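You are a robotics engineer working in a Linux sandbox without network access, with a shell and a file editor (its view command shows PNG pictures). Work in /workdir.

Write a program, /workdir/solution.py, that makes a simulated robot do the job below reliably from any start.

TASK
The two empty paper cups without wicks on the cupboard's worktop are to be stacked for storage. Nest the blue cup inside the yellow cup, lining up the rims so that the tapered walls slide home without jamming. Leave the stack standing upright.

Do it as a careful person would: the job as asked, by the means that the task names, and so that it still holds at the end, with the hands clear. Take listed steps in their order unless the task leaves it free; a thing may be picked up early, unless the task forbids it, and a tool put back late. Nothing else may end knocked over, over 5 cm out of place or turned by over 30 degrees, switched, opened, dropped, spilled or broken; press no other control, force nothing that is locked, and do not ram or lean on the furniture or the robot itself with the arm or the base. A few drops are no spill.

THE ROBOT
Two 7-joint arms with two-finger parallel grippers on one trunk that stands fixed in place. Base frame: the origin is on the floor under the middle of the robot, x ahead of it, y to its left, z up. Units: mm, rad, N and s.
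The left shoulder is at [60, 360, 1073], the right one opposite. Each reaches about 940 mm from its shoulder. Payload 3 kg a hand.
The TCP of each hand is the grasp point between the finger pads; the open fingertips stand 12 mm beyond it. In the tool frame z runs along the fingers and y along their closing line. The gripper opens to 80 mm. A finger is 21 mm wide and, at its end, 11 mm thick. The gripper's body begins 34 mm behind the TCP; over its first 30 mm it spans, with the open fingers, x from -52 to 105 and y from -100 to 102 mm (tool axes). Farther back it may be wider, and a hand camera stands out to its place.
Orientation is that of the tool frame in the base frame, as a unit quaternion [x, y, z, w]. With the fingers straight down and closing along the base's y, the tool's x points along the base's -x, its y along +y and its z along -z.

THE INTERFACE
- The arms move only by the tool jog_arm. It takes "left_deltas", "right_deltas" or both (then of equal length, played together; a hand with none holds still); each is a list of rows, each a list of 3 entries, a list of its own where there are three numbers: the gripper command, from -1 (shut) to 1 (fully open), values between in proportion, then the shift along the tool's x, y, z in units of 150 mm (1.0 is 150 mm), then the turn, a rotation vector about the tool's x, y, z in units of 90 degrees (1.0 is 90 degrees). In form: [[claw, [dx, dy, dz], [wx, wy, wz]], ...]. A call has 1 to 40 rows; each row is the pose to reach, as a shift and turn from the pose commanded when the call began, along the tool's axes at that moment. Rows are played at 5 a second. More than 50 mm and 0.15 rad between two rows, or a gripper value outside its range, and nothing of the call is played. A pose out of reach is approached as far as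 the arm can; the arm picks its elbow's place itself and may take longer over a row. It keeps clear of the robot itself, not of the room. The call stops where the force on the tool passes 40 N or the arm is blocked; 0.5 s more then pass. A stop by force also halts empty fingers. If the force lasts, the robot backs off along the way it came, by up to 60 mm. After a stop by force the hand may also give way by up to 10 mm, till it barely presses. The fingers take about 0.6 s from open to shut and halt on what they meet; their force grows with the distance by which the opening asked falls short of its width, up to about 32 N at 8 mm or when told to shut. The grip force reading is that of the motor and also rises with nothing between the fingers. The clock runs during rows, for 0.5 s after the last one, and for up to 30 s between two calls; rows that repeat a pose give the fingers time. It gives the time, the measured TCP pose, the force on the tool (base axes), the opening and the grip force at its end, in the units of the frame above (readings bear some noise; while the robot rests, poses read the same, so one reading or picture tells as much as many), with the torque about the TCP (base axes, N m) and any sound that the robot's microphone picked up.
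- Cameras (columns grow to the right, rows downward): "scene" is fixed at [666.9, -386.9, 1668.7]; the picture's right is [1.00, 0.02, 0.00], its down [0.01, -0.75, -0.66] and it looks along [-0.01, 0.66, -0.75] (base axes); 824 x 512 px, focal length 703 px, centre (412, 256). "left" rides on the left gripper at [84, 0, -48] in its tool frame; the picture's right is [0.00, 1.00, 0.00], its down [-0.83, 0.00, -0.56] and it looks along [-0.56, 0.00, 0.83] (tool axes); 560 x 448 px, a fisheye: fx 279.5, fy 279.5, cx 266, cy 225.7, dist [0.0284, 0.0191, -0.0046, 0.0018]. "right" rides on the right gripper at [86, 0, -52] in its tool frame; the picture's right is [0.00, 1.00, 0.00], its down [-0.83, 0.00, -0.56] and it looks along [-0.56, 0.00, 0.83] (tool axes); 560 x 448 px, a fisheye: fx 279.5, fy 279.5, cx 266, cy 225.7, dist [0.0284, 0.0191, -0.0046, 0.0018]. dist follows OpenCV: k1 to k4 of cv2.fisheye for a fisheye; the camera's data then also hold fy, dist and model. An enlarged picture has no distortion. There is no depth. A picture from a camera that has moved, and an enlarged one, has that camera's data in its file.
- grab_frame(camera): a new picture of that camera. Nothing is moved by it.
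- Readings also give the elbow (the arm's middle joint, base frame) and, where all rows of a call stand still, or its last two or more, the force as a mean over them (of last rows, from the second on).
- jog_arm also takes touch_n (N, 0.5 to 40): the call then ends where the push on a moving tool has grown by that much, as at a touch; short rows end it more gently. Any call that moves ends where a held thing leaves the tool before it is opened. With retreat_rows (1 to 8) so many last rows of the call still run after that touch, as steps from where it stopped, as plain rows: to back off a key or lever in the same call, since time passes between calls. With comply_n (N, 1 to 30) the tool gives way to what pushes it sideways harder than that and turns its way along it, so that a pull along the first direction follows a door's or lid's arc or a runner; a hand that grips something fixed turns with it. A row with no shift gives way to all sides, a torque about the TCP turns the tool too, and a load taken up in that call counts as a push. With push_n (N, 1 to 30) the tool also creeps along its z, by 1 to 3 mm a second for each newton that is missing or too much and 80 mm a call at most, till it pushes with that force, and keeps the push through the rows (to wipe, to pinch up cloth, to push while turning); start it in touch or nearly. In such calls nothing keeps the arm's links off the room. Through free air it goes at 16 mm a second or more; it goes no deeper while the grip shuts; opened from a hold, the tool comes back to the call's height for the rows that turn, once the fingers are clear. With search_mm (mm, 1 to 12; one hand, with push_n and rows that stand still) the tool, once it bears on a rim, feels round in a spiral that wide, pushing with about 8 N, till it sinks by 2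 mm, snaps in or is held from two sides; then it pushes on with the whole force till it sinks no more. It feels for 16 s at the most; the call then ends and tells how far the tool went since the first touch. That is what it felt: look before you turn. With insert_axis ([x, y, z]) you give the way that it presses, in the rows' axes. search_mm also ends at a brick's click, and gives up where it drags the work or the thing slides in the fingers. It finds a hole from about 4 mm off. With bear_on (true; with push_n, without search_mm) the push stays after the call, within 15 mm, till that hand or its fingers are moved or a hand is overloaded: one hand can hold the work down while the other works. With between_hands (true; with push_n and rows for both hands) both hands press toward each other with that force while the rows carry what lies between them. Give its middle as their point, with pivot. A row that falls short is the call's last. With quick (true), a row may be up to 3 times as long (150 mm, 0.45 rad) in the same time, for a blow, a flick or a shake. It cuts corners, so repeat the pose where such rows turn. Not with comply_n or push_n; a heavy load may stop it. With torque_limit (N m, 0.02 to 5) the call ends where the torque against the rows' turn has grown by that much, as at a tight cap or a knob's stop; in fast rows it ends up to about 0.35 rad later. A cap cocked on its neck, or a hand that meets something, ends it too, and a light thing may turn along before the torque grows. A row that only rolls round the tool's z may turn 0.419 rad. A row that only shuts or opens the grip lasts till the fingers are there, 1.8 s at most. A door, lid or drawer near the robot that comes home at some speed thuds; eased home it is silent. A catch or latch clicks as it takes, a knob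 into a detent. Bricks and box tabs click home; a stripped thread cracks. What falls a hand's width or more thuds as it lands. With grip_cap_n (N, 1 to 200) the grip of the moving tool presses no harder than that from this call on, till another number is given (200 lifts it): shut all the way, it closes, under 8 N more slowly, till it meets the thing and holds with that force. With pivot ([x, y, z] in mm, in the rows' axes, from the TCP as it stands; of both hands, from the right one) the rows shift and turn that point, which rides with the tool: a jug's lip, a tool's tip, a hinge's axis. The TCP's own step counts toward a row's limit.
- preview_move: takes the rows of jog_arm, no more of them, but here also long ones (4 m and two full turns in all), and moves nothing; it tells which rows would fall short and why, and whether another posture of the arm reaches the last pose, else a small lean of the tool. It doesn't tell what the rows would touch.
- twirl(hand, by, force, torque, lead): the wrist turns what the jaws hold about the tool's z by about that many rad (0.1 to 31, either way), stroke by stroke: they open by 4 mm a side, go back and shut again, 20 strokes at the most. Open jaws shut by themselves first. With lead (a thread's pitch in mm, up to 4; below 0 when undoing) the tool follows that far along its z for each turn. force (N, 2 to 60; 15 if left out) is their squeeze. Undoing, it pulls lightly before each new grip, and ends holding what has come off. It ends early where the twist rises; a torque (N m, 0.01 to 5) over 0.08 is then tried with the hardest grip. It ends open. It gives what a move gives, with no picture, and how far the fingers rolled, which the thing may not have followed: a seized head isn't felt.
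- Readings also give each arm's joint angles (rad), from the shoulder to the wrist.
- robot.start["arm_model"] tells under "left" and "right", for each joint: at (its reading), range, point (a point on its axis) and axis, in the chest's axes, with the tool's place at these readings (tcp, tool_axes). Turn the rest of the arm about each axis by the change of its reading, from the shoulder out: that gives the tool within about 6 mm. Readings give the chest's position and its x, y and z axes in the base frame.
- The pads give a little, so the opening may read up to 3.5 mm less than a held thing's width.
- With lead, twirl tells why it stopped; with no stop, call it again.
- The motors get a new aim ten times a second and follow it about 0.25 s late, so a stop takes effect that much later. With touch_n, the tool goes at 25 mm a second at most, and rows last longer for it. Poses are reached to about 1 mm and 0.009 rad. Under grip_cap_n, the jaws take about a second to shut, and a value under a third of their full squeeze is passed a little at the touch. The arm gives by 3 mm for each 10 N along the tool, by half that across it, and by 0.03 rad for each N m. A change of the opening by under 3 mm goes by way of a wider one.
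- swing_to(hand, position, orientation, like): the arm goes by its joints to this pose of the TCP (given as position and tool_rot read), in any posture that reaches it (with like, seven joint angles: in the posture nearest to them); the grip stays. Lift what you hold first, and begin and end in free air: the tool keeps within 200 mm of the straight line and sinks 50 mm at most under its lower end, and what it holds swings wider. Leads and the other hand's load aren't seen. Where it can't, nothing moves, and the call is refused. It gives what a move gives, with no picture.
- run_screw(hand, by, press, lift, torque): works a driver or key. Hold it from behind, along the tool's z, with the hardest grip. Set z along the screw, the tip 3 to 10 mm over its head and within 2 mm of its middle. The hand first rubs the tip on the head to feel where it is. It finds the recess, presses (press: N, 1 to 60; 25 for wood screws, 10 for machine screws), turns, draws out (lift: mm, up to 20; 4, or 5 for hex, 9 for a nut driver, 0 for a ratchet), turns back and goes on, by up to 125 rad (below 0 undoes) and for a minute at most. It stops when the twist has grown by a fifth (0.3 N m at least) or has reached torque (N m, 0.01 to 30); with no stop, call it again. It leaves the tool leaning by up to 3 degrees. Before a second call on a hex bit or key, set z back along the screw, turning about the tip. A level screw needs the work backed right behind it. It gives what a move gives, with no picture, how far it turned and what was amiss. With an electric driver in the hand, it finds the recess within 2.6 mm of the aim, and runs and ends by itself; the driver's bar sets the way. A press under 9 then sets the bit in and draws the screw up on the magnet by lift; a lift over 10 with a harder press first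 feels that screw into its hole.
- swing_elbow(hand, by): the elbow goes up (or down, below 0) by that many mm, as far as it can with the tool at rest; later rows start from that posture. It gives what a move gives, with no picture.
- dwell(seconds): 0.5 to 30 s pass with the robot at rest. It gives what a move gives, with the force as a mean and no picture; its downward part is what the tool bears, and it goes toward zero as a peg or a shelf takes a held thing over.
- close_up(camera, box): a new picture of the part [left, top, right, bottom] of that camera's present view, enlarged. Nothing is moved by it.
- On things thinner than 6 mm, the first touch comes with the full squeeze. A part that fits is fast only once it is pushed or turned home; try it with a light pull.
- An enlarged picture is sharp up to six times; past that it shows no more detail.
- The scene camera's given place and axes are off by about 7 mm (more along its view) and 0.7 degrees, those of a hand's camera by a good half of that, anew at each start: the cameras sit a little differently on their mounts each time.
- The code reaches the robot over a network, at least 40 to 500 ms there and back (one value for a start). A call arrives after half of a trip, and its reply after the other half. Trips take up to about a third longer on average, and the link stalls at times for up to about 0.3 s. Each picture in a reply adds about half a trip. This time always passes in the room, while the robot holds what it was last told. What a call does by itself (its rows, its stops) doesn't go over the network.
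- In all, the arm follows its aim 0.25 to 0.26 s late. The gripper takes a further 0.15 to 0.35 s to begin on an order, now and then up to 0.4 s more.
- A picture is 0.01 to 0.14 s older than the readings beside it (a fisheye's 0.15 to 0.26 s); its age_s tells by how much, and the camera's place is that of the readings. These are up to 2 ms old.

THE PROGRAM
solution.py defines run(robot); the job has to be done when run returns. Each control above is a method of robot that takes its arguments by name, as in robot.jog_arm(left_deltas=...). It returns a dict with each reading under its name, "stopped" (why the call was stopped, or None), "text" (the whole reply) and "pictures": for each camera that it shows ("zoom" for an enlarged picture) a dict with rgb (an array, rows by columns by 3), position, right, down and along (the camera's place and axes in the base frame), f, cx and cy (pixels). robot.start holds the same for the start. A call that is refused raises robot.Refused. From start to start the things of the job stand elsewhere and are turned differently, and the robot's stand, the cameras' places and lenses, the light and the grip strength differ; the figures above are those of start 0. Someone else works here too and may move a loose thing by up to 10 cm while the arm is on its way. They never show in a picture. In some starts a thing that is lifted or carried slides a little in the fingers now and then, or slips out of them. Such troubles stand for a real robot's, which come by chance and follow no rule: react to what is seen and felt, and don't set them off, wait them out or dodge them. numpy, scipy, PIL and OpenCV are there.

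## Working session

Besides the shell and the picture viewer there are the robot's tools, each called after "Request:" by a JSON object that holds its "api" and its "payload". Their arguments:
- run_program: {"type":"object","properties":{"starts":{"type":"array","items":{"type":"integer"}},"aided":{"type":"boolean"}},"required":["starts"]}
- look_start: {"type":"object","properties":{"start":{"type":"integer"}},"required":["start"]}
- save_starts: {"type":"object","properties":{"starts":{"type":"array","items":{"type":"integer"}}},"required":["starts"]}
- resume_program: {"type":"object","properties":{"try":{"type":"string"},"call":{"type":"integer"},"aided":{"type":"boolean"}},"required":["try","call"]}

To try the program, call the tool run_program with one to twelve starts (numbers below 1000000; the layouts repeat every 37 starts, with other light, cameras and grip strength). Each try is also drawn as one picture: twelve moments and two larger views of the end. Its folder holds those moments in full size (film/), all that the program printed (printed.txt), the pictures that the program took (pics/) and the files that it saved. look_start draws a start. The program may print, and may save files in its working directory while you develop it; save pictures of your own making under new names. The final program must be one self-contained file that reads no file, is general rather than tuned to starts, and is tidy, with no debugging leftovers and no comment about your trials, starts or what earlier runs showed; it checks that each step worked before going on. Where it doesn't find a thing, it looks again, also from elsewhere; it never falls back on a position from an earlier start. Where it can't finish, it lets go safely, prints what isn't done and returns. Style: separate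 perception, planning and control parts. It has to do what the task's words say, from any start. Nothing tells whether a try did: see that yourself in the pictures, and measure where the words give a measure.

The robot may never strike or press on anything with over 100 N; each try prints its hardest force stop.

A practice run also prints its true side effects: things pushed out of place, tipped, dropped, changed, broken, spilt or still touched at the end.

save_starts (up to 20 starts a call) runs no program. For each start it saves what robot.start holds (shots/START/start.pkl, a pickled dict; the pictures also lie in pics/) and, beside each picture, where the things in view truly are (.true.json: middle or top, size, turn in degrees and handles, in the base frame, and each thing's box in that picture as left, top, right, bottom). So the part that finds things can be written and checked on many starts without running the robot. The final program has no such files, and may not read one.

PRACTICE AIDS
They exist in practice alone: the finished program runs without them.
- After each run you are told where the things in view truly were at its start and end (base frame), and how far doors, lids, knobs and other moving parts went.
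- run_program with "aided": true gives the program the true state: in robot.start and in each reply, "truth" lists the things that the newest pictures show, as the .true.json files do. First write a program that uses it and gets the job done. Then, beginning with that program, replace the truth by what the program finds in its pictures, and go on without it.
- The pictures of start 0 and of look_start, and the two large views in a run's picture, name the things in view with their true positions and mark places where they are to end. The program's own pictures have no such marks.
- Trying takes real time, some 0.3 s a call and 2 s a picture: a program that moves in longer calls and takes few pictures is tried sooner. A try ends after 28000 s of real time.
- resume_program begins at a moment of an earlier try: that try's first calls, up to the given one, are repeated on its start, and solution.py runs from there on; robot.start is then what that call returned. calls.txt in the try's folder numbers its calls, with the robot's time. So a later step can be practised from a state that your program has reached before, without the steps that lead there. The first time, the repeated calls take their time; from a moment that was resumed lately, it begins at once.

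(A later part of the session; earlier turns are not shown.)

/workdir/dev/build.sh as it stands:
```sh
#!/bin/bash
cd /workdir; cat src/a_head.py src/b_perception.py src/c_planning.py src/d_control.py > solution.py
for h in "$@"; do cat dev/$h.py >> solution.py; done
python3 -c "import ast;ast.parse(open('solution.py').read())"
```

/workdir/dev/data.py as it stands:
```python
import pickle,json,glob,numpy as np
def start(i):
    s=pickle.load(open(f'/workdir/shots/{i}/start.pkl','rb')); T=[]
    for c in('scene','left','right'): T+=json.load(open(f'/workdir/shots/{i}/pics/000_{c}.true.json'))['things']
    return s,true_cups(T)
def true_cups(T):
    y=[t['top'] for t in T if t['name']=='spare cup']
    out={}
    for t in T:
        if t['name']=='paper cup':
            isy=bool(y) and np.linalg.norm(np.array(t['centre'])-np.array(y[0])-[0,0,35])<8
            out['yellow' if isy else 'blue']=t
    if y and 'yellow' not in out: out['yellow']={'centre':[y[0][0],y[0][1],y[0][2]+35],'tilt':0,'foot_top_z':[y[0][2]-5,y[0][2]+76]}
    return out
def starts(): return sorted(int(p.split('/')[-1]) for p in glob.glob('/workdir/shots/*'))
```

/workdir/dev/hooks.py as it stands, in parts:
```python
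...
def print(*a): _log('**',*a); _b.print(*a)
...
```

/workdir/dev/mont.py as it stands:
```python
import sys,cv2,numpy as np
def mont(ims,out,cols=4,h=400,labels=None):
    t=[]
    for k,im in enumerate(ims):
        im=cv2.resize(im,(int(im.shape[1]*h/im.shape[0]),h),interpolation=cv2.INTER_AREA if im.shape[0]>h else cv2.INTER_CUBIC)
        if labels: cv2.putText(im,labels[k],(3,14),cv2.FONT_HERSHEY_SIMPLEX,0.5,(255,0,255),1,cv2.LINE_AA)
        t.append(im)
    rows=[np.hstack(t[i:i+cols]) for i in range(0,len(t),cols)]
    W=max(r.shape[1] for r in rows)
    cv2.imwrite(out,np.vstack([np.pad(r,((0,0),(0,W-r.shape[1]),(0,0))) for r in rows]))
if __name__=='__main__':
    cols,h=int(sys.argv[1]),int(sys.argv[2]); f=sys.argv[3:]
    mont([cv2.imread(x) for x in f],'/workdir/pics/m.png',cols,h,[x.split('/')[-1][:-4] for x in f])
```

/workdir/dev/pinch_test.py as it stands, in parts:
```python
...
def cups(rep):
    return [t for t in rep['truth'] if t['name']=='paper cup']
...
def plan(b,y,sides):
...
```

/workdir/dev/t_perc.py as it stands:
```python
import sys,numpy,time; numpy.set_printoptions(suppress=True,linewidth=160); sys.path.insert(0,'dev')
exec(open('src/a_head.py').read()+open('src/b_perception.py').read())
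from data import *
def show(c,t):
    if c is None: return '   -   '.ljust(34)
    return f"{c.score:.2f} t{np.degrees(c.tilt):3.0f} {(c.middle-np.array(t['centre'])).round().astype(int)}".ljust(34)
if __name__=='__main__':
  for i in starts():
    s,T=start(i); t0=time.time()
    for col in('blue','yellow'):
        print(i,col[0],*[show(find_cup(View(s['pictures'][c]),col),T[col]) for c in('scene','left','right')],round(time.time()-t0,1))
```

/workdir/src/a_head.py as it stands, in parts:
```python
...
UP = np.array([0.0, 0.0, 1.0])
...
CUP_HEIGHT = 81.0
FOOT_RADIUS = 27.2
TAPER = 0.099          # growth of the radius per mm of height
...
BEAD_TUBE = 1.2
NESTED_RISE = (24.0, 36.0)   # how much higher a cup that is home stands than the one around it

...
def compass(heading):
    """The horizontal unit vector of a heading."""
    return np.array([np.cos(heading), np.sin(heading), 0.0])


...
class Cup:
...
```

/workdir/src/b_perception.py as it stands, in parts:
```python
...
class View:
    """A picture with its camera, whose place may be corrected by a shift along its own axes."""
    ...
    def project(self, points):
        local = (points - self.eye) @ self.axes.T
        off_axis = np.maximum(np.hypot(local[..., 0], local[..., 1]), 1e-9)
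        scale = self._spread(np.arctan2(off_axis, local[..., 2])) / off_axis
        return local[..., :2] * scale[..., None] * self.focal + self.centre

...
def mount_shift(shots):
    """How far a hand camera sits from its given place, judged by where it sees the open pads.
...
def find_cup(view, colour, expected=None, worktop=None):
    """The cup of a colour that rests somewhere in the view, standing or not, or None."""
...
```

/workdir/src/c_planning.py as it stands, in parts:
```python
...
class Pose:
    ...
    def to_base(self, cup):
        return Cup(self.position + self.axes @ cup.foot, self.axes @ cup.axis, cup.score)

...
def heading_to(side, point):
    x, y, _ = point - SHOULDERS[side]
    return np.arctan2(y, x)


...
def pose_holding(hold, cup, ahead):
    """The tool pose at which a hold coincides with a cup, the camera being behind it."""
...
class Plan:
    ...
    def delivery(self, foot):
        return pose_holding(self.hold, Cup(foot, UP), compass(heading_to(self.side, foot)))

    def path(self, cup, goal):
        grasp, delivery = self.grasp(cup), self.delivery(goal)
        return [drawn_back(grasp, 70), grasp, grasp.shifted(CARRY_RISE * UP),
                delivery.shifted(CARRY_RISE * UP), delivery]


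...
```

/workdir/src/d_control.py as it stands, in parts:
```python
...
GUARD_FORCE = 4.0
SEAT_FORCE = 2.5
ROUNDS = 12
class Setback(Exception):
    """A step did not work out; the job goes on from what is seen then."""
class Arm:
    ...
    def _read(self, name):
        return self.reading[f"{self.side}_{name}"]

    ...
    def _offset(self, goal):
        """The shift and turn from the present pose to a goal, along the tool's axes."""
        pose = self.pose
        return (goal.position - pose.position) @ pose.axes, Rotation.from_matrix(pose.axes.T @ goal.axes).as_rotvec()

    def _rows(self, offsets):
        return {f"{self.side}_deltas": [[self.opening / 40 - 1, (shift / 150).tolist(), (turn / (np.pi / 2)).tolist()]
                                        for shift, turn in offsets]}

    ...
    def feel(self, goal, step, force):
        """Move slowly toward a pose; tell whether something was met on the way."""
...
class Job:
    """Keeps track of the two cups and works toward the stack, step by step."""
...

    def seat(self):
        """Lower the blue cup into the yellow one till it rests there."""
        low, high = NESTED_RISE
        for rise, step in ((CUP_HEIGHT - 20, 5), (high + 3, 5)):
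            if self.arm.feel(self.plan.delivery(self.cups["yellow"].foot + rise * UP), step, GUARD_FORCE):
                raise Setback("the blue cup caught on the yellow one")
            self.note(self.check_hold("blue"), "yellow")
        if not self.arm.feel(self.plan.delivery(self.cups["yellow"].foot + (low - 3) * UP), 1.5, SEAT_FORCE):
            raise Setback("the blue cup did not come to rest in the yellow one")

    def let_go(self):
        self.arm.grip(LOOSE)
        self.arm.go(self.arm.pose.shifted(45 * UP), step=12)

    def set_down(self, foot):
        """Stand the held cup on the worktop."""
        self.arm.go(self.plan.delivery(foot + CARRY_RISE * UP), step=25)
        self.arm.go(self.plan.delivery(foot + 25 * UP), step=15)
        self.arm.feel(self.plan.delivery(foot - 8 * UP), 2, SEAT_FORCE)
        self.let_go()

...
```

Request:
{"api": "run_program", "payload": {"starts": [0,2,3,10], "aided": true}}

```text
start 0: the program ran to its end; ended at 60 s after 51 calls; force stops 0; side effects: none; picture: runs/015_start0/film.png
truly, at the start (base frame, mm): paper cup middle [607.0, 55.0, 950.0], turned -103.0 degrees; spare cup top [730.0, 68.0, 915.0], turned 90.0 degrees; index card middle [715.0, 230.0, 911.0], turned -91.0 degrees; index card middle [715.0, 400.0, 911.0], turned -93.0 degrees; paper cup middle [730.0, 68.0, 950.0], turned 90.0 degrees
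truly, at the end (base frame, mm): paper cup middle [729.0, 67.0, 985.0], turned -79.0 degrees; spare cup top [729.0, 67.0, 915.0], turned 113.0 degrees; paper cup middle [729.0, 67.0, 950.0], turned 113.0 degrees; index card middle [715.0, 230.0, 911.0], turned -91.0 degrees; ink pad middle [850.0, 330.0, 917.0], turned -90.0 degrees; index card middle [715.0, 400.0, 911.0], turned -93.0 degrees; box lid middle [1005.0, 90.0, 982.0], turned -86.0 degrees; gift box middle [1005.0, 90.0, 946.0], turned -86.0 degrees; box lid middle [1005.0, -110.0, 982.0], turned -89.0 degrees; rubber stamp middle [850.0, 450.0, 942.0], turned -90.0 degrees; gift box middle [1005.0, -110.0, 946.0], turned -89.0 degrees
truly, parts that move: dial turns from 0 (shut) to 355 (open) degrees: 0 at the start, 0 to 0 on the way, 0 at the end
turn 0.0 False rise 34.5 F [-0.1, -0.6, 0.7] [(985.0, 0), (950.0, 0)] rel 9.5
  up [(990.0, 1), (955.0, 1)]
turn 7.5 False rise 34.4 F [0.3, -0.5, 0.3] [(985.0, 1), (951.0, 1)] rel 10.5
  up [(990.0, 0), (955.0, 0)]
turn 15.0 False rise 34.3 F [-0.6, 0.5, 0.0] [(985.0, 0), (950.0, 0)] rel 9.5
  up [(990.0, 1), (956.0, 1)]
turn 22.5 False rise 34.6 F [0.5, -0.5, 0.3] [(985.0, 0), (951.0, 1)] rel 10.5
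Done: the blue cup is nested in the yellow one.

start 2: the program ran to its end; ended at 56 s after 47 calls; force stops 0; side effects: none; picture: runs/015_start2/film.png
truly, at the start (base frame, mm): paper cup middle [871.0, 85.0, 950.0], turned -76.0 degrees; spare cup top [709.0, -126.0, 915.0], turned 99.0 degrees; index card middle [742.0, 180.0, 911.0], turned -91.0 degrees; paper cup middle [709.0, -126.0, 950.0], turned 99.0 degrees; index card middle [742.0, 350.0, 911.0], turned -93.0 degrees
truly, at the end (base frame, mm): paper cup middle [708.0, -126.0, 985.0], turned -71.0 degrees; spare cup top [708.0, -126.0, 915.0], turned 119.0 degrees; paper cup middle [708.0, -126.0, 950.0], turned 119.0 degrees; index card middle [742.0, 180.0, 911.0], turned -91.0 degrees; box lid middle [1032.0, -160.0, 982.0], turned -89.0 degrees; gift box middle [1032.0, -160.0, 946.0], turned -89.0 degrees
truly, parts that move: dial turns from 0 (shut) to 355 (open) degrees: 0 at the start, 0 to 0 on the way, 0 at the end
turn 0.0 False rise 33.6 F [0.1, 0.9, 0.8] [(985.0, 1), (951.0, 0)] rel 12.5
  up [(990.0, 1), (956.0, 1)]
turn 7.5 False rise 33.9 F [0.0, -0.3, 0.3] [(985.0, 1), (951.0, 1)] rel 12.5
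  up [(990.0, 1), (956.0, 1)]
turn 15.0 False rise 33.9 F [0.6, -0.7, 0.2] [(985.0, 1), (951.0, 1)] rel 12.5
  up [(990.0, 1), (956.0, 1)]
turn 22.5 False rise 33.8 F [-0.1, 0.0, 1.0] [(985.0, 1), (951.0, 1)] rel 11.5
Done: the blue cup is nested in the yellow one.

start 3: the program ran to its end; ended at 57 s after 47 calls; force stops 0; side effects: none; picture: runs/015_start3/film.png
truly, at the start (base frame, mm): paper cup middle [740.0, -5.0, 950.0], turned 5.0 degrees; spare cup top [668.0, -149.0, 915.0], turned 50.0 degrees; index card middle [591.0, 180.0, 911.0], turned -91.0 degrees; paper cup middle [668.0, -149.0, 950.0], turned 50.0 degrees; index card middle [591.0, 350.0, 911.0], turned -92.0 degrees
truly, at the end (base frame, mm): paper cup middle [667.0, -148.0, 984.0], turned 19.0 degrees; spare cup top [667.0, -148.0, 915.0], turned 71.0 degrees; paper cup middle [667.0, -148.0, 950.0], turned 71.0 degrees; box lid middle [881.0, -160.0, 982.0], turned -89.0 degrees; gift box middle [881.0, -160.0, 946.0], turned -89.0 degrees; box lid middle [881.0, 40.0, 982.0], turned -86.0 degrees; gift box middle [881.0, 40.0, 946.0], turned -86.0 degrees; index card middle [591.0, 180.0, 911.0], turned -91.0 degrees; index card middle [591.0, 350.0, 911.0], turned -92.0 degrees
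truly, parts that move: dial turns from 0 (shut) to 355 (open) degrees: 0 at the start, 0 to 0 on the way, 0 at the end
turn 0.0 False rise 33.6 F [0.2, -0.4, 0.5] [(984.0, 0), (950.0, 0)] rel 15.5
  up [(990.0, 0), (956.0, 0)]
turn 7.5 False rise 33.7 F [-0.6, 0.2, 0.5] [(984.0, 0), (950.0, 0)] rel 15.5
  up [(989.0, 1), (955.0, 1)]
turn 15.0 False rise 33.4 F [-0.3, 1.1, 1.5] [(984.0, 0), (951.0, 0)] rel 15.5
  up [(990.0, 1), (956.0, 1)]
turn 22.5 False rise 33.6 F [0.2, -0.1, -0.2] [(984.0, 0), (951.0, 1)] rel 15.5
Done: the blue cup is nested in the yellow one.

start 10: the program ran to its end; ended at 63 s after 46 calls; force stops 0; side effects: none; picture: runs/015_start10/film.png
truly, at the start (base frame, mm): paper cup middle [555.0, -400.0, 950.0], turned 76.0 degrees; spare cup top [433.0, -359.0, 915.0], turned 63.0 degrees; paper cup middle [433.0, -359.0, 950.0], turned 63.0 degrees
truly, at the end (base frame, mm): paper cup middle [435.0, -358.0, 979.0], turned 88.0 degrees; spare cup top [435.0, -358.0, 915.0], turned 88.0 degrees; paper cup middle [435.0, -358.0, 950.0], turned 88.0 degrees; index card middle [692.0, -296.0, 911.0], turned -136.0 degrees; box lid middle [656.0, -741.0, 982.0], turned -134.0 degrees; gift box middle [656.0, -741.0, 946.0], turned -134.0 degrees
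turn 0.0 False rise 28.8 F [0.5, 1.1, -0.4] [(979.0, 0), (951.0, 0)] rel 0.0
  up [(989.0, 1), (960.0, 1)]
turn 7.5 False rise 28.9 F [0.4, -0.4, 0.4] [(979.0, 0), (951.0, 0)] rel 0.0
  up [(990.0, 0), (961.0, 0)]
turn 15.0 False rise 28.8 F [-0.3, -0.4, -0.2] [(979.0, 0), (951.0, 0)] rel 0.0
  up [(989.0, 1), (961.0, 1)]
turn 22.5 False rise 28.5 F [-0.6, 0.4, 0.7] [(979.0, 0), (951.0, 0)] rel 0.0
Done: the blue cup is nested in the yellow one.
```

```bash
cd /workdir; cat > dev/t_seam.py <<'E'
import sys; sys.path.insert(0,'dev')
from t_perc import *
from mont import mont
def load(run):
    n=int(run.split('start')[1]); fs=sorted(glob.glob(run+'/v*.pkl')); R=[pickle.load(open(f,'rb')) for f in fs]; r=R[0]; s=r['side']
    sh=mount_shift([(r['pictures'][s],np.array(r['arm'][s+'_position']),Rotation.from_quat(r['arm'][s+'_tool_rot']).as_matrix())])
    return [(f,r,View(r['pictures'][s],sh)) for f,r in zip(fs,R) if s in r['pictures']]
def unwrap(v,c,yaw,inner):
    a=np.radians(yaw+np.arange(0,360,0.5)); z=np.arange(79,2,-0.5); A,Z=np.meshgrid(a,z); rad=FOOT_RADIUS+TAPER*Z-(0.5 if inner else 0)
    n=np.stack([np.cos(A),np.sin(A),0*A],-1); P=c.foot+n*rad[...,None]+c.axis*Z[...,None]
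    px=v.project(P).astype(np.float32); im=cv2.remap(v.rgb.astype(np.uint8),px[...,0],px[...,1],cv2.INTER_CUBIC)
    d=v.eye-P; face=((n-TAPER*UP)*d).sum(-1)>0
    if inner:
        t=(81-Z)/d[...,2]; q=P+d*t[...,None]-c.rim; ok=~face&(t>0)&(np.hypot(q[...,0],q[...,1])<34)
    else: ok=face
    return im*ok[...,None]
if __name__=='__main__':
  rows=[]
  for run in sorted(glob.glob('runs/015_start*')):
    L=load(run)
    for col,k in (('blue',1),('yellow',[i for i,x in enumerate(L) if 'check_hold' in x[0]][0])):
        f,r,v=L[k]; T=true_cups(r['truth']); c=find_cup(v,col)
        t=min([t for t in r['truth'] if t['name']=='paper cup'],key=lambda t:np.linalg.norm(t['centre']-c.middle))
        rows.append(np.hstack([unwrap(v,c,t['yaw'],False),unwrap(v,c,t['yaw'],True)])[...,::-1])
  cv2.imwrite('pics/m.png',np.vstack(rows))
E
python3 dev/t_seam.py
```

```text
(no output)
```

View /workdir/pics/m.png

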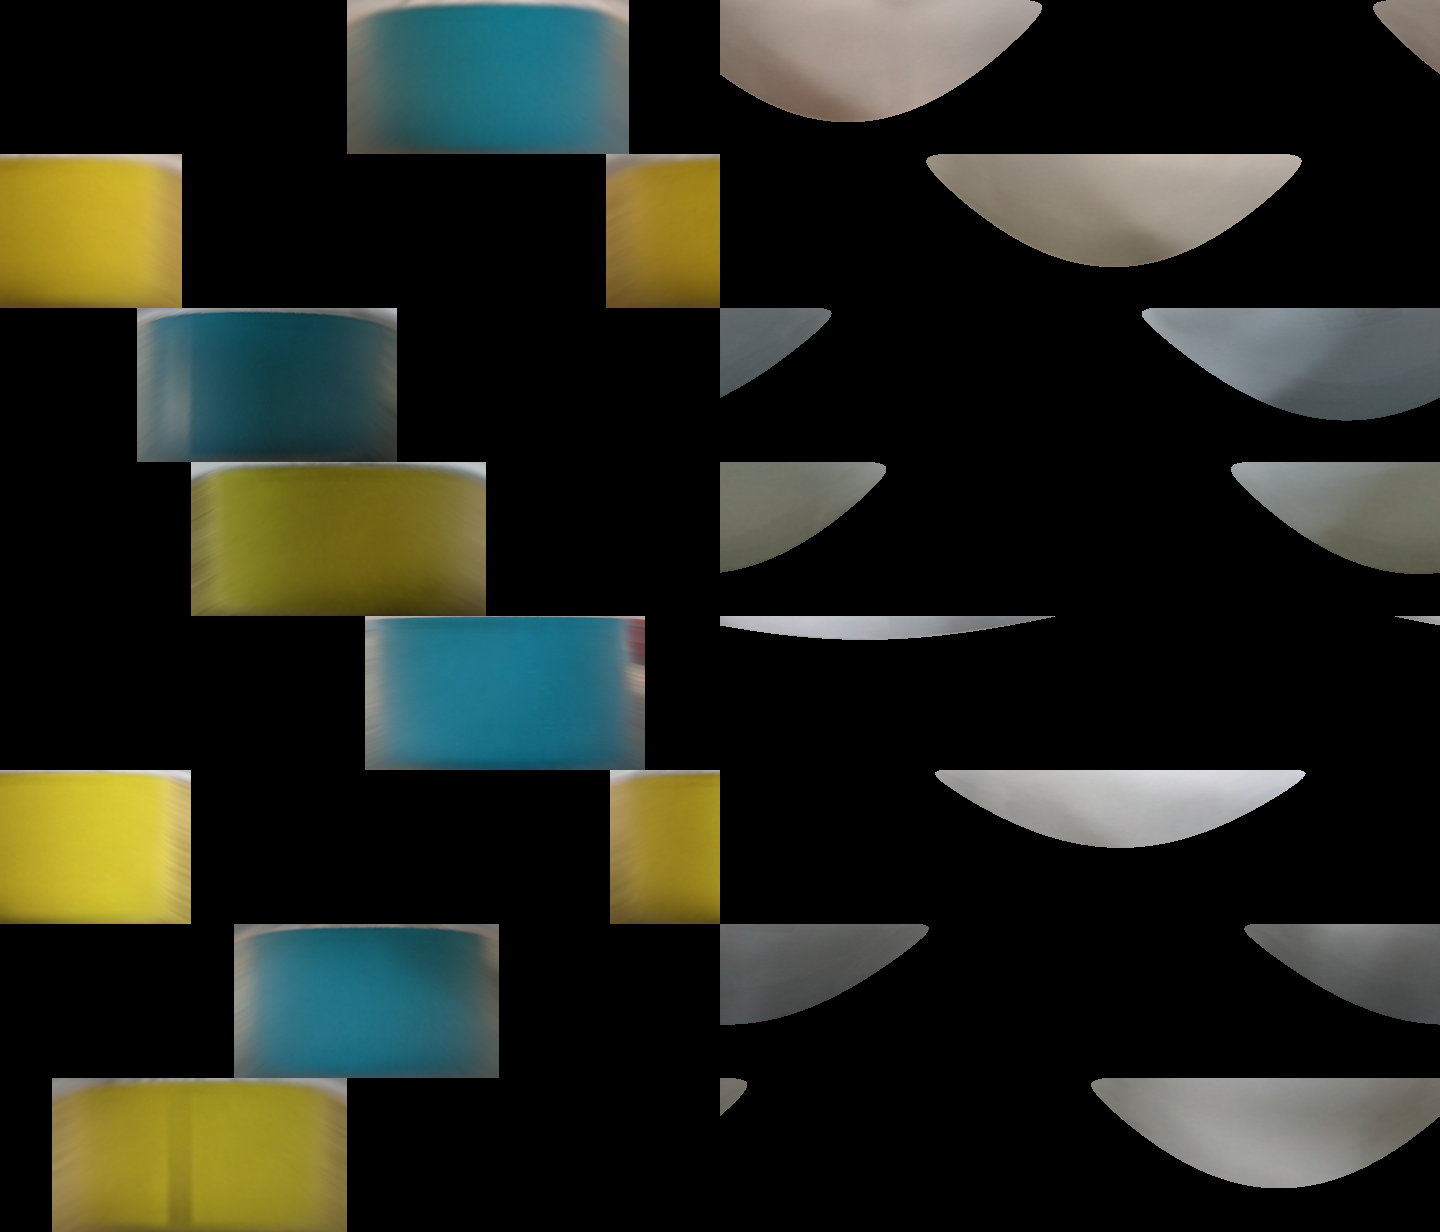

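```bash
cd /workdir; cat > dev/twist.py <<'E'

def _seat(self):
    low, high = NESTED_RISE; arm=self.arm; foot=self.cups['yellow'].foot
    def pose(rise,turn): return pose_holding(self.plan.hold, Cup(foot+rise*UP,UP), compass(heading_to(arm.side,foot)+np.radians(turn)))
    def rise(): return (arm.pose.to_base(self.plan.hold).foot-foot)[2]
    def rep(tag):
        arm.reading=self.robot.dwell(seconds=0.5)
        T=[t for t in self.robot.grab_frame(camera=arm.side)['truth'] if t['name']=='paper cup']
        _b.print(tag,'rise',round(rise(),1),'F',arm._read('force'),[(t['centre'][2],t['tilt']) for t in T],'rel',round((T[0]['yaw']-T[-1]['yaw'])%22.5,1))
    def path(L):
        arm.reading=self.robot.jog_arm(**arm._rows([arm._offset(pose(*p)) for p in L]))
    if arm.feel(pose(40,0),5,GUARD_FORCE): raise Setback('caught')
    rep('40')
    for r,a in ((37,14),(35,14),(34,14),(33,12),(32,10),(31,8),(30,6),(29,4)):
        path([(r,t*a) for t in (0,0.5,1,1,0.5,0,-0.5,-1,-1,-0.5,0)]); rep(r)
        if arm._read('force')[2]>7: break
Job.seat=_seat
E
dev/build.sh hooks twist
```

```text
(no output)
```

Request:
{"api": "run_program", "payload": {"starts": [0,2,3,13], "aided": true}}

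```text
start 0: the program ran to its end; ended at 79 s after 56 calls; force stops 0; side effects: none; picture: runs/016_start0/film.png
truly, at the start (base frame, mm): paper cup middle [607.0, 55.0, 950.0], turned -103.0 degrees; spare cup top [730.0, 68.0, 915.0], turned 90.0 degrees; index card middle [715.0, 230.0, 911.0], turned -91.0 degrees; index card middle [715.0, 400.0, 911.0], turned -93.0 degrees; paper cup middle [730.0, 68.0, 950.0], turned 90.0 degrees
truly, at the end (base frame, mm): paper cup middle [729.0, 65.0, 983.0], turned -96.0 degrees; spare cup top [729.0, 65.0, 915.0], turned 90.0 degrees; paper cup middle [729.0, 65.0, 950.0], turned 90.0 degrees; index card middle [715.0, 230.0, 911.0], turned -91.0 degrees; ink pad middle [850.0, 330.0, 917.0], turned -90.0 degrees; index card middle [715.0, 400.0, 911.0], turned -93.0 degrees; box lid middle [1005.0, 90.0, 982.0], turned -86.0 degrees; gift box middle [1005.0, 90.0, 946.0], turned -86.0 degrees; rubber stamp middle [850.0, 450.0, 942.0], turned -90.0 degrees; box lid middle [1005.0, -110.0, 982.0], turned -89.0 degrees; gift box middle [1005.0, -110.0, 946.0], turned -89.0 degrees; dial middle [1030.0, 350.0, 958.0], turned to 0.0 degrees (shut 0.0, open 355.0); kitchen timer middle [1030.0, 350.0, 927.0], turned -90.0 degrees
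truly, parts that move: dial turns from 0 (shut) to 355 (open) degrees: 0 at the start, 0 to 0 on the way, 0 at the end
40 rise 40.7 F [-0.4, 0.0, 0.4] [(991.0, 0), (950.0, 0)] rel 15.5
37 rise 36.9 F [0.6, -0.4, 0.5] [(987.0, 1), (950.0, 0)] rel 20.5
35 rise 34.7 F [0.6, 0.0, 0.3] [(985.0, 1), (950.0, 0)] rel 4.0
34 rise 34.0 F [0.1, -0.2, -0.8] [(985.0, 0), (951.0, 0)] rel 15.5
33 rise 33.3 F [-0.1, 0.0, 0.6] [(984.0, 0), (950.0, 0)] rel 15.5
32 rise 33.1 F [0.0, 0.1, 2.6] [(984.0, 1), (950.0, 1)] rel 15.5
31 rise 32.2 F [0.1, 0.1, 3.5] [(984.0, 1), (950.0, 1)] rel 15.5
30 rise 31.1 F [0.6, 0.6, 6.3] [(983.0, 1), (950.0, 1)] rel 16.5
29 rise 30.0 F [-0.4, 0.7, 7.1] [(983.0, 1), (950.0, 1)] rel 17.5
Done: the blue cup is nested in the yellow one.

start 2: the program ran to its end; ended at 74 s after 56 calls; force stops 0; side effects: none; picture: runs/016_start2/film.png
truly, at the start (base frame, mm): paper cup middle [871.0, 85.0, 950.0], turned -76.0 degrees; spare cup top [709.0, -126.0, 915.0], turned 99.0 degrees; index card middle [742.0, 180.0, 911.0], turned -91.0 degrees; paper cup middle [709.0, -126.0, 950.0], turned 99.0 degrees; index card middle [742.0, 350.0, 911.0], turned -93.0 degrees
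truly, at the end (base frame, mm): paper cup middle [710.0, -127.0, 979.0], turned -94.0 degrees; spare cup top [710.0, -127.0, 915.0], turned 86.0 degrees; paper cup middle [710.0, -127.0, 950.0], turned 86.0 degrees; index card middle [742.0, 180.0, 911.0], turned -91.0 degrees; box lid middle [1032.0, -160.0, 982.0], turned -89.0 degrees; gift box middle [1032.0, -160.0, 946.0], turned -89.0 degrees; box lid middle [1032.0, 40.0, 982.0], turned -86.0 degrees; gift box middle [1032.0, 40.0, 946.0], turned -86.0 degrees
truly, parts that move: dial turns from 0 (shut) to 355 (open) degrees: 0 at the start, 0 to 0 on the way, 0 at the end
40 rise 39.3 F [-0.2, 0.2, 0.0] [(991.0, 1), (950.0, 0)] rel 13.5
37 rise 38.1 F [0.1, -0.1, 0.1] [(989.0, 0), (950.0, 0)] rel 11.5
35 rise 34.3 F [0.7, 0.1, -0.1] [(985.0, 1), (950.0, 0)] rel 4.0
34 rise 34.3 F [0.3, 1.0, 0.3] [(985.0, 1), (950.0, 0)] rel 3.0
33 rise 32.2 F [-1.2, 0.7, -0.5] [(983.0, 1), (951.0, 1)] rel 4.0
32 rise 32.7 F [0.8, -0.4, -0.5] [(984.0, 1), (951.0, 1)] rel 5.0
31 rise 31.3 F [0.3, 0.3, 0.3] [(983.0, 2), (951.0, 2)] rel 4.0
30 rise 30.0 F [0.5, 0.9, 0.4] [(981.0, 1), (952.0, 1)] rel 0.0
29 rise 28.7 F [-0.2, 0.0, 0.3] [(980.0, 1), (951.0, 1)] rel 0.0
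Done: the blue cup is nested in the yellow one.

start 3: the program ran to its end; ended at 76 s after 55 calls; force stops 0; side effects: none; picture: runs/016_start3/film.png
truly, at the start (base frame, mm): paper cup middle [740.0, -5.0, 950.0], turned 5.0 degrees; spare cup top [668.0, -149.0, 915.0], turned 50.0 degrees; index card middle [591.0, 180.0, 911.0], turned -91.0 degrees; paper cup middle [668.0, -149.0, 950.0], turned 50.0 degrees; index card middle [591.0, 350.0, 911.0], turned -92.0 degrees
truly, at the end (base frame, mm): paper cup middle [670.0, -150.0, 983.0], turned 2.0 degrees; spare cup top [670.0, -150.0, 915.0], turned 52.0 degrees; paper cup middle [670.0, -150.0, 950.0], turned 52.0 degrees; box lid middle [881.0, -160.0, 982.0], turned -89.0 degrees; gift box middle [881.0, -160.0, 946.0], turned -89.0 degrees; box lid middle [881.0, 40.0, 982.0], turned -86.0 degrees; index card middle [591.0, 180.0, 911.0], turned -91.0 degrees; gift box middle [881.0, 40.0, 946.0], turned -86.0 degrees; index card middle [591.0, 350.0, 911.0], turned -92.0 degrees
truly, parts that move: dial turns from 0 (shut) to 355 (open) degrees: 0 at the start, 0 to 0 on the way, 0 at the end
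40 rise 39.8 F [0.1, 0.7, -0.2] [(990.0, 1), (950.0, 0)] rel 17.5
37 rise 38.0 F [0.1, -0.3, -0.7] [(988.0, 0), (950.0, 0)] rel 17.5
35 rise 35.0 F [0.0, -0.3, 0.6] [(985.0, 0), (951.0, 0)] rel 14.5
34 rise 34.5 F [-0.7, 0.2, 0.2] [(985.0, 0), (950.0, 0)] rel 14.5
33 rise 33.1 F [1.0, 0.1, 2.4] [(984.0, 1), (950.0, 0)] rel 16.5
32 rise 32.5 F [-0.7, 0.3, 3.7] [(984.0, 1), (950.0, 1)] rel 15.5
31 rise 31.5 F [0.3, 0.9, 2.5] [(984.0, 1), (951.0, 1)] rel 16.5
30 rise 30.1 F [0.3, 0.7, 4.0] [(984.0, 2), (951.0, 2)] rel 16.5
29 rise 29.4 F [0.1, 0.6, 3.9] [(983.0, 1), (951.0, 1)] rel 17.5
Done: the blue cup is nested in the yellow one.

start 13: the program ran to its end; ended at 74 s after 52 calls; force stops 0; side effects: none; picture: runs/016_start13/film.png
truly, at the start (base frame, mm): paper cup middle [571.0, 113.0, 950.0], turned 103.0 degrees; spare cup top [665.0, -81.0, 915.0], turned -110.0 degrees; paper cup middle [665.0, -81.0, 950.0], turned -110.0 degrees; index card middle [660.0, 314.0, 911.0], turned -93.0 degrees; index card middle [660.0, 144.0, 911.0], turned -91.0 degrees; box lid middle [950.0, -196.0, 982.0], turned -89.0 degrees; gift box middle [950.0, -196.0, 946.0], turned -89.0 degrees; box lid middle [950.0, 4.0, 982.0], turned -86.0 degrees
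truly, at the end (base frame, mm): paper cup middle [664.0, -83.0, 984.0], turned 93.0 degrees; spare cup top [664.0, -83.0, 915.0], turned -116.0 degrees; paper cup middle [664.0, -83.0, 950.0], turned -116.0 degrees; index card middle [660.0, 144.0, 911.0], turned -91.0 degrees; box lid middle [950.0, 4.0, 982.0], turned -86.0 degrees; gift box middle [950.0, 4.0, 946.0], turned -86.0 degrees; index card middle [660.0, 314.0, 911.0], turned -93.0 degrees; box lid middle [950.0, -196.0, 982.0], turned -89.0 degrees; gift box middle [950.0, -196.0, 946.0], turned -89.0 degrees; ink pad middle [850.0, 330.0, 917.0], turned -90.0 degrees
40 rise 40.5 F [0.2, 0.5, -0.2] [(991.0, 0), (950.0, 0)] rel 22.0
37 rise 36.3 F [0.0, -0.7, -0.5] [(987.0, 0), (950.0, 0)] rel 2.5
35 rise 35.4 F [0.0, 0.9, -0.7] [(986.0, 0), (950.0, 0)] rel 2.5
34 rise 34.4 F [-0.4, 0.1, 0.5] [(985.0, 0), (950.0, 0)] rel 7.5
33 rise 33.2 F [-0.1, 0.4, 2.2] [(984.0, 0), (950.0, 0)] rel 6.5
32 rise 32.8 F [0.9, 0.4, 2.1] [(984.0, 1), (950.0, 0)] rel 7.5
31 rise 31.9 F [-0.3, 0.1, 3.7] [(984.0, 1), (950.0, 1)] rel 7.5
30 rise 31.4 F [-0.6, 0.5, 8.4] [(984.0, 1), (950.0, 1)] rel 6.5
Done: the blue cup is nested in the yellow one.
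```

```bash
cd /workdir; python3 - <<'E'
s=open('src/d_control.py').read()
old=s[s.index("    def seat(self):"):s.index("    def let_go(self):")]
new='''    def seat(self):
        """Lower the blue cup into the yellow one and press it lightly home."""
        def sunk_to(rise):
            return self.plan.delivery(self.cups["yellow"].foot + rise * UP)

        low, high = NESTED_RISE
        caught = self.arm.feel(sunk_to(high + 3), 5, GUARD_FORCE)
        if caught and self.arm.pose.position[2] > sunk_to(CUP_HEIGHT - 20).position[2]:
            raise Setback("the blue cup caught on the yellow cup's rim")
        if not self.arm.feel(sunk_to(low - 4), 1.5, SEAT_FORCE) and self.arm.holding:
            raise Setback("the blue cup did not come to rest in the yellow one")

'''
s=s.replace(old,new).replace("SEAT_FORCE = 2.5","SEAT_FORCE = 5.0").replace("self.plan.delivery(foot - 8 * UP), 2, SEAT_FORCE","self.plan.delivery(foot - 8 * UP), 2, GUARD_FORCE")
open('src/d_control.py','w').write(s)
s=open('src/a_head.py').read().replace("(24.0, 36.0)","(24.0, 38.0)"); open('src/a_head.py','w').write(s)
E
dev/build.sh hooks
```

```text
(no output)
```

Request:
{"api": "run_program", "payload": {"starts": [42,79,116,153,190,227,44,81], "aided": true}}

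```text
start 42: the program ran to its end; ended at 44 s after 32 calls; force stops 0; side effects: none; picture: runs/017_start42/film.png
truly, at the start (base frame, mm): paper cup middle [738.0, 124.0, 950.0], turned -36.0 degrees; spare cup top [629.0, -74.0, 915.0], turned 23.0 degrees; paper cup middle [629.0, -74.0, 950.0], turned 23.0 degrees; index card middle [710.0, 339.0, 911.0], turned -91.0 degrees
truly, at the end (base frame, mm): paper cup middle [628.0, -75.0, 984.0], turned -52.0 degrees; spare cup top [628.0, -75.0, 915.0], turned 23.0 degrees; paper cup middle [628.0, -75.0, 950.0], turned 23.0 degrees; index card middle [710.0, 339.0, 911.0], turned -91.0 degrees; box lid middle [1000.0, -1.0, 982.0], turned -89.0 degrees; gift box middle [1000.0, -1.0, 946.0], turned -89.0 degrees
truly, parts that move: dial turns from 0 (shut) to 355 (open) degrees: 0 at the start, 0 to 0 on the way, 0 at the end
Done: the blue cup is nested in the yellow one.

start 79: the program ran to its end; ended at 43 s after 31 calls; force stops 0; side effects: none; picture: runs/017_start79/film.png
truly, at the start (base frame, mm): paper cup middle [738.0, 124.0, 950.0], turned -36.0 degrees; spare cup top [629.0, -74.0, 915.0], turned 23.0 degrees; paper cup middle [629.0, -74.0, 950.0], turned 23.0 degrees; index card middle [710.0, 339.0, 911.0], turned -91.0 degrees
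truly, at the end (base frame, mm): paper cup middle [629.0, -74.0, 985.0], turned -55.0 degrees; spare cup top [629.0, -74.0, 915.0], turned 23.0 degrees; paper cup middle [629.0, -74.0, 950.0], turned 23.0 degrees; index card middle [710.0, 339.0, 911.0], turned -91.0 degrees; box lid middle [1000.0, -1.0, 982.0], turned -89.0 degrees; gift box middle [1000.0, -1.0, 946.0], turned -89.0 degrees
truly, parts that move: dial turns from 0 (shut) to 355 (open) degrees: 0 at the start, 0 to 0 on the way, 0 at the end
Done: the blue cup is nested in the yellow one.

start 116: the program ran to its end; ended at 54 s after 39 calls; force stops 0; side effects: none; picture: runs/017_start116/film.png
truly, at the start (base frame, mm): paper cup middle [738.0, 124.0, 950.0], turned -36.0 degrees; spare cup top [629.0, -74.0, 915.0], turned 23.0 degrees; index card middle [710.0, 339.0, 911.0], turned -91.0 degrees; paper cup middle [629.0, -74.0, 950.0], turned 23.0 degrees; index card middle [710.0, 509.0, 911.0], turned -92.0 degrees
truly, at the end (base frame, mm): paper cup middle [628.0, -75.0, 985.0], turned -53.0 degrees; spare cup top [628.0, -75.0, 915.0], turned 23.0 degrees; paper cup middle [628.0, -75.0, 950.0], turned 23.0 degrees; index card middle [710.0, 339.0, 911.0], turned -91.0 degrees; box lid middle [1000.0, -1.0, 982.0], turned -89.0 degrees; gift box middle [1000.0, -1.0, 946.0], turned -89.0 degrees
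truly, parts that move: dial turns from 0 (shut) to 355 (open) degrees: 0 at the start, 0 to 0 on the way, 0 at the end
Done: the blue cup is nested in the yellow one.

start 153: the program ran to its end; ended at 65 s after 39 calls; force stops 0; side effects: none; picture: runs/017_start153/film.png
truly, at the start (base frame, mm): paper cup middle [738.0, 124.0, 950.0], turned -36.0 degrees; spare cup top [629.0, -74.0, 915.0], turned 23.0 degrees; index card middle [710.0, 339.0, 911.0], turned -91.0 degrees; index card middle [710.0, 509.0, 911.0], turned -92.0 degrees; paper cup middle [629.0, -74.0, 950.0], turned 23.0 degrees; ink pad middle [900.0, 330.0, 917.0], turned -90.0 degrees; rubber stamp middle [900.0, 450.0, 942.0], turned -90.0 degrees; seedless watermelon candle middle [740.0, 630.0, 947.0], turned -180.0 degrees
truly, at the end (base frame, mm): paper cup middle [629.0, -74.0, 979.0], turned -67.0 degrees; spare cup top [629.0, -74.0, 915.0], turned 23.0 degrees; paper cup middle [629.0, -74.0, 950.0], turned 23.0 degrees; index card middle [710.0, 339.0, 911.0], turned -91.0 degrees; box lid middle [1000.0, -1.0, 982.0], turned -89.0 degrees; gift box middle [1000.0, -1.0, 946.0], turned -89.0 degrees
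truly, parts that move: dial turns from 0 (shut) to 355 (open) degrees: 0 at the start, 0 to 0 on the way, 0 at the end
Done: the blue cup is nested in the yellow one.

start 190: the program ran to its end; ended at 42 s after 31 calls; force stops 0; side effects: none; picture: runs/017_start190/film.png
truly, at the start (base frame, mm): paper cup middle [738.0, 124.0, 950.0], turned -36.0 degrees; spare cup top [629.0, -74.0, 915.0], turned 23.0 degrees; paper cup middle [629.0, -74.0, 950.0], turned 23.0 degrees
truly, at the end (base frame, mm): paper cup middle [629.0, -76.0, 984.0], turned -51.0 degrees; spare cup top [629.0, -76.0, 915.0], turned 23.0 degrees; paper cup middle [629.0, -76.0, 950.0], turned 23.0 degrees; index card middle [710.0, 339.0, 911.0], turned -91.0 degrees; box lid middle [1000.0, -1.0, 982.0], turned -89.0 degrees; gift box middle [1000.0, -1.0, 946.0], turned -89.0 degrees
truly, parts that move: dial turns from 0 (shut) to 355 (open) degrees: 0 at the start, 0 to 0 on the way, 0 at the end
Done: the blue cup is nested in the yellow one.

start 227: the program ran to its end; ended at 56 s after 35 calls; force stops 0; side effects: none; picture: runs/017_start227/film.png
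truly, at the start (base frame, mm): paper cup middle [738.0, 124.0, 950.0], turned -36.0 degrees; spare cup top [629.0, -74.0, 915.0], turned 23.0 degrees; paper cup middle [629.0, -74.0, 950.0], turned 23.0 degrees
truly, at the end (base frame, mm): paper cup middle [629.0, -75.0, 984.0], turned -37.0 degrees; spare cup top [629.0, -75.0, 915.0], turned 24.0 degrees; paper cup middle [629.0, -75.0, 950.0], turned 24.0 degrees
truly, parts that move: dial turns from 0 (shut) to 355 (open) degrees: 0 at the start, 0 to 0 on the way, 0 at the end
Done: the blue cup is nested in the yellow one.

start 44: the program ran to its end; ended at 50 s after 31 calls; force stops 0; side effects: none; picture: runs/017_start44/film.png
truly, at the start (base frame, mm): paper cup middle [801.0, 216.0, 950.0], turned -134.0 degrees; spare cup top [777.0, 34.0, 915.0], turned 56.0 degrees; index card middle [660.0, 312.0, 911.0], turned -91.0 degrees; index card middle [660.0, 482.0, 911.0], turned -92.0 degrees
truly, at the end (base frame, mm): paper cup middle [775.0, 34.0, 979.0], turned -148.0 degrees; spare cup top [775.0, 34.0, 915.0], turned 55.0 degrees; paper cup middle [775.0, 34.0, 950.0], turned 55.0 degrees; box lid middle [950.0, 172.0, 982.0], turned -86.0 degrees; box lid middle [950.0, -28.0, 982.0], turned -89.0 degrees; gift box middle [950.0, 172.0, 946.0], turned -86.0 degrees; index card middle [660.0, 312.0, 911.0], turned -91.0 degrees; gift box middle [950.0, -28.0, 946.0], turned -89.0 degrees; ink pad middle [850.0, 330.0, 917.0], turned -90.0 degrees; rubber stamp middle [850.0, 450.0, 942.0], turned -90.0 degrees; dial middle [1030.0, 350.0, 958.0], turned to 0.0 degrees (shut 0.0, open 355.0); kitchen timer middle [1030.0, 350.0, 927.0], turned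 -90.0 degrees; index card middle [660.0, 482.0, 911.0], turned -92.0 degrees
truly, parts that move: dial turns from 0 (shut) to 355 (open) degrees: 0 at the start, 0 to 0 on the way, 0 at the end
Done: the blue cup is nested in the yellow one.

start 81: the program ran to its end; ended at 49 s after 31 calls; force stops 0; side effects: none; picture: runs/017_start81/film.png
truly, at the start (base frame, mm): paper cup middle [801.0, 216.0, 950.0], turned -134.0 degrees; spare cup top [777.0, 34.0, 915.0], turned 56.0 degrees; paper cup middle [777.0, 34.0, 950.0], turned 56.0 degrees; box lid middle [950.0, -28.0, 982.0], turned -89.0 degrees; index card middle [660.0, 312.0, 911.0], turned -91.0 degrees; index card middle [660.0, 482.0, 911.0], turned -93.0 degrees; gift box middle [950.0, -28.0, 946.0], turned -89.0 degrees
truly, at the end (base frame, mm): paper cup middle [776.0, 34.0, 979.0], turned -148.0 degrees; spare cup top [776.0, 34.0, 915.0], turned 54.0 degrees; paper cup middle [776.0, 34.0, 950.0], turned 54.0 degrees; box lid middle [950.0, 172.0, 982.0], turned -86.0 degrees; box lid middle [950.0, -28.0, 982.0], turned -89.0 degrees; gift box middle [950.0, 172.0, 946.0], turned -86.0 degrees; index card middle [660.0, 312.0, 911.0], turned -91.0 degrees; gift box middle [950.0, -28.0, 946.0], turned -89.0 degrees; ink pad middle [850.0, 330.0, 917.0], turned -90.0 degrees; rubber stamp middle [850.0, 450.0, 942.0], turned -90.0 degrees; dial middle [1030.0, 350.0, 958.0], turned to 0.0 degrees (shut 0.0, open 355.0); kitchen timer middle [1030.0, 350.0, 927.0], turned -90.0 degrees; index card middle [660.0, 482.0, 911.0], turned -93.0 degrees
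truly, parts that move: dial turns from 0 (shut) to 355 (open) degrees: 0 at the start, 0 to 0 on the way, 0 at the end
Done: the blue cup is nested in the yellow one.
```

```bash
cd /workdir && ls && ls dev src && cat dev/build.sh && wc -l src/*.py && cat src/a_head.py
```

```text
dev
pics
runs
shots
solution.py
src
start0
dev:
aided.py
aided2.py
base.py
build.sh
cal.pkl
calib.py
data.py
hooks.py
mont.py
pads.py
pads2.py
perc0.py
pinch_test.py
t1.py
t_near.py
t_perc.py
t_plan.py
t_seam.py
t_show.py
twist.py

src:
a_head.py
b_perception.py
c_planning.py
d_control.py
#!/bin/bash
cd /workdir; cat src/a_head.py src/b_perception.py src/c_planning.py src/d_control.py > solution.py
for h in "$@"; do cat dev/$h.py >> solution.py; done
python3 -c "import ast;ast.parse(open('solution.py').read())"
   76 src/a_head.py
  263 src/b_perception.py
  152 src/c_planning.py
  363 src/d_control.py
  854 total
"""Nest the blue paper cup in the yellow one and leave the stack standing.

A paper cup crumples when squeezed across its rim, so it is pinched by its wall, one finger
inside and one outside. Cups are found by fitting the outline of their coloured wall to the
pictures. Units are mm, rad, N and s, in the base frame unless said otherwise.
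"""
from dataclasses import dataclass
from itertools import product

import cv2
import numpy as np
from scipy.ndimage import map_coordinates
from scipy.optimize import least_squares
from scipy.spatial.transform import Rotation

UP = np.array([0.0, 0.0, 1.0])

# The shape of a cup.
CUP_HEIGHT = 81.0
FOOT_RADIUS = 27.2
TAPER = 0.099          # growth of the radius per mm of height
BEAD_HEIGHT = 80.3     # the rolled rim: a ring of this height, radius and half thickness
BEAD_RADIUS = 36.2
BEAD_TUBE = 1.2
NESTED_RISE = (24.0, 38.0)   # how much higher a cup that is home stands than the one around it


def unit(vectors):
    return vectors / np.linalg.norm(vectors, axis=-1, keepdims=True)


def level(vector):
    """The horizontal part of a vector."""
    return vector - UP * vector[2]


def compass(heading):
    """The horizontal unit vector of a heading."""
    return np.array([np.cos(heading), np.sin(heading), 0.0])


def turned(rotation_vector):
    return Rotation.from_rotvec(rotation_vector).as_matrix()


def axes_about(axis):
    """Two unit vectors square to the axis, and the axis, as the rows of a matrix."""
    first = unit(np.cross(axis, np.eye(3)[np.argmin(np.abs(axis))]))
    return np.array([first, np.cross(axis, first), axis])


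@dataclass
class Cup:
    foot: np.ndarray       # the middle of the bottom
    axis: np.ndarray       # from the bottom to the opening
    score: float = 0.0     # how well a picture bears this pose out, 0 to 1

    @property
    def rim(self):
        return self.foot + CUP_HEIGHT * self.axis

    @property
    def middle(self):
        return self.foot + CUP_HEIGHT / 2 * self.axis

    @property
    def tilt(self):
        return np.arccos(np.clip(self.axis[2], -1, 1))

    @property
    def upright(self):
        return self.tilt < np.radians(20)

    def distance_to(self, other):
        return max(np.linalg.norm(self.foot - other.foot), np.linalg.norm(self.rim - other.rim))
```

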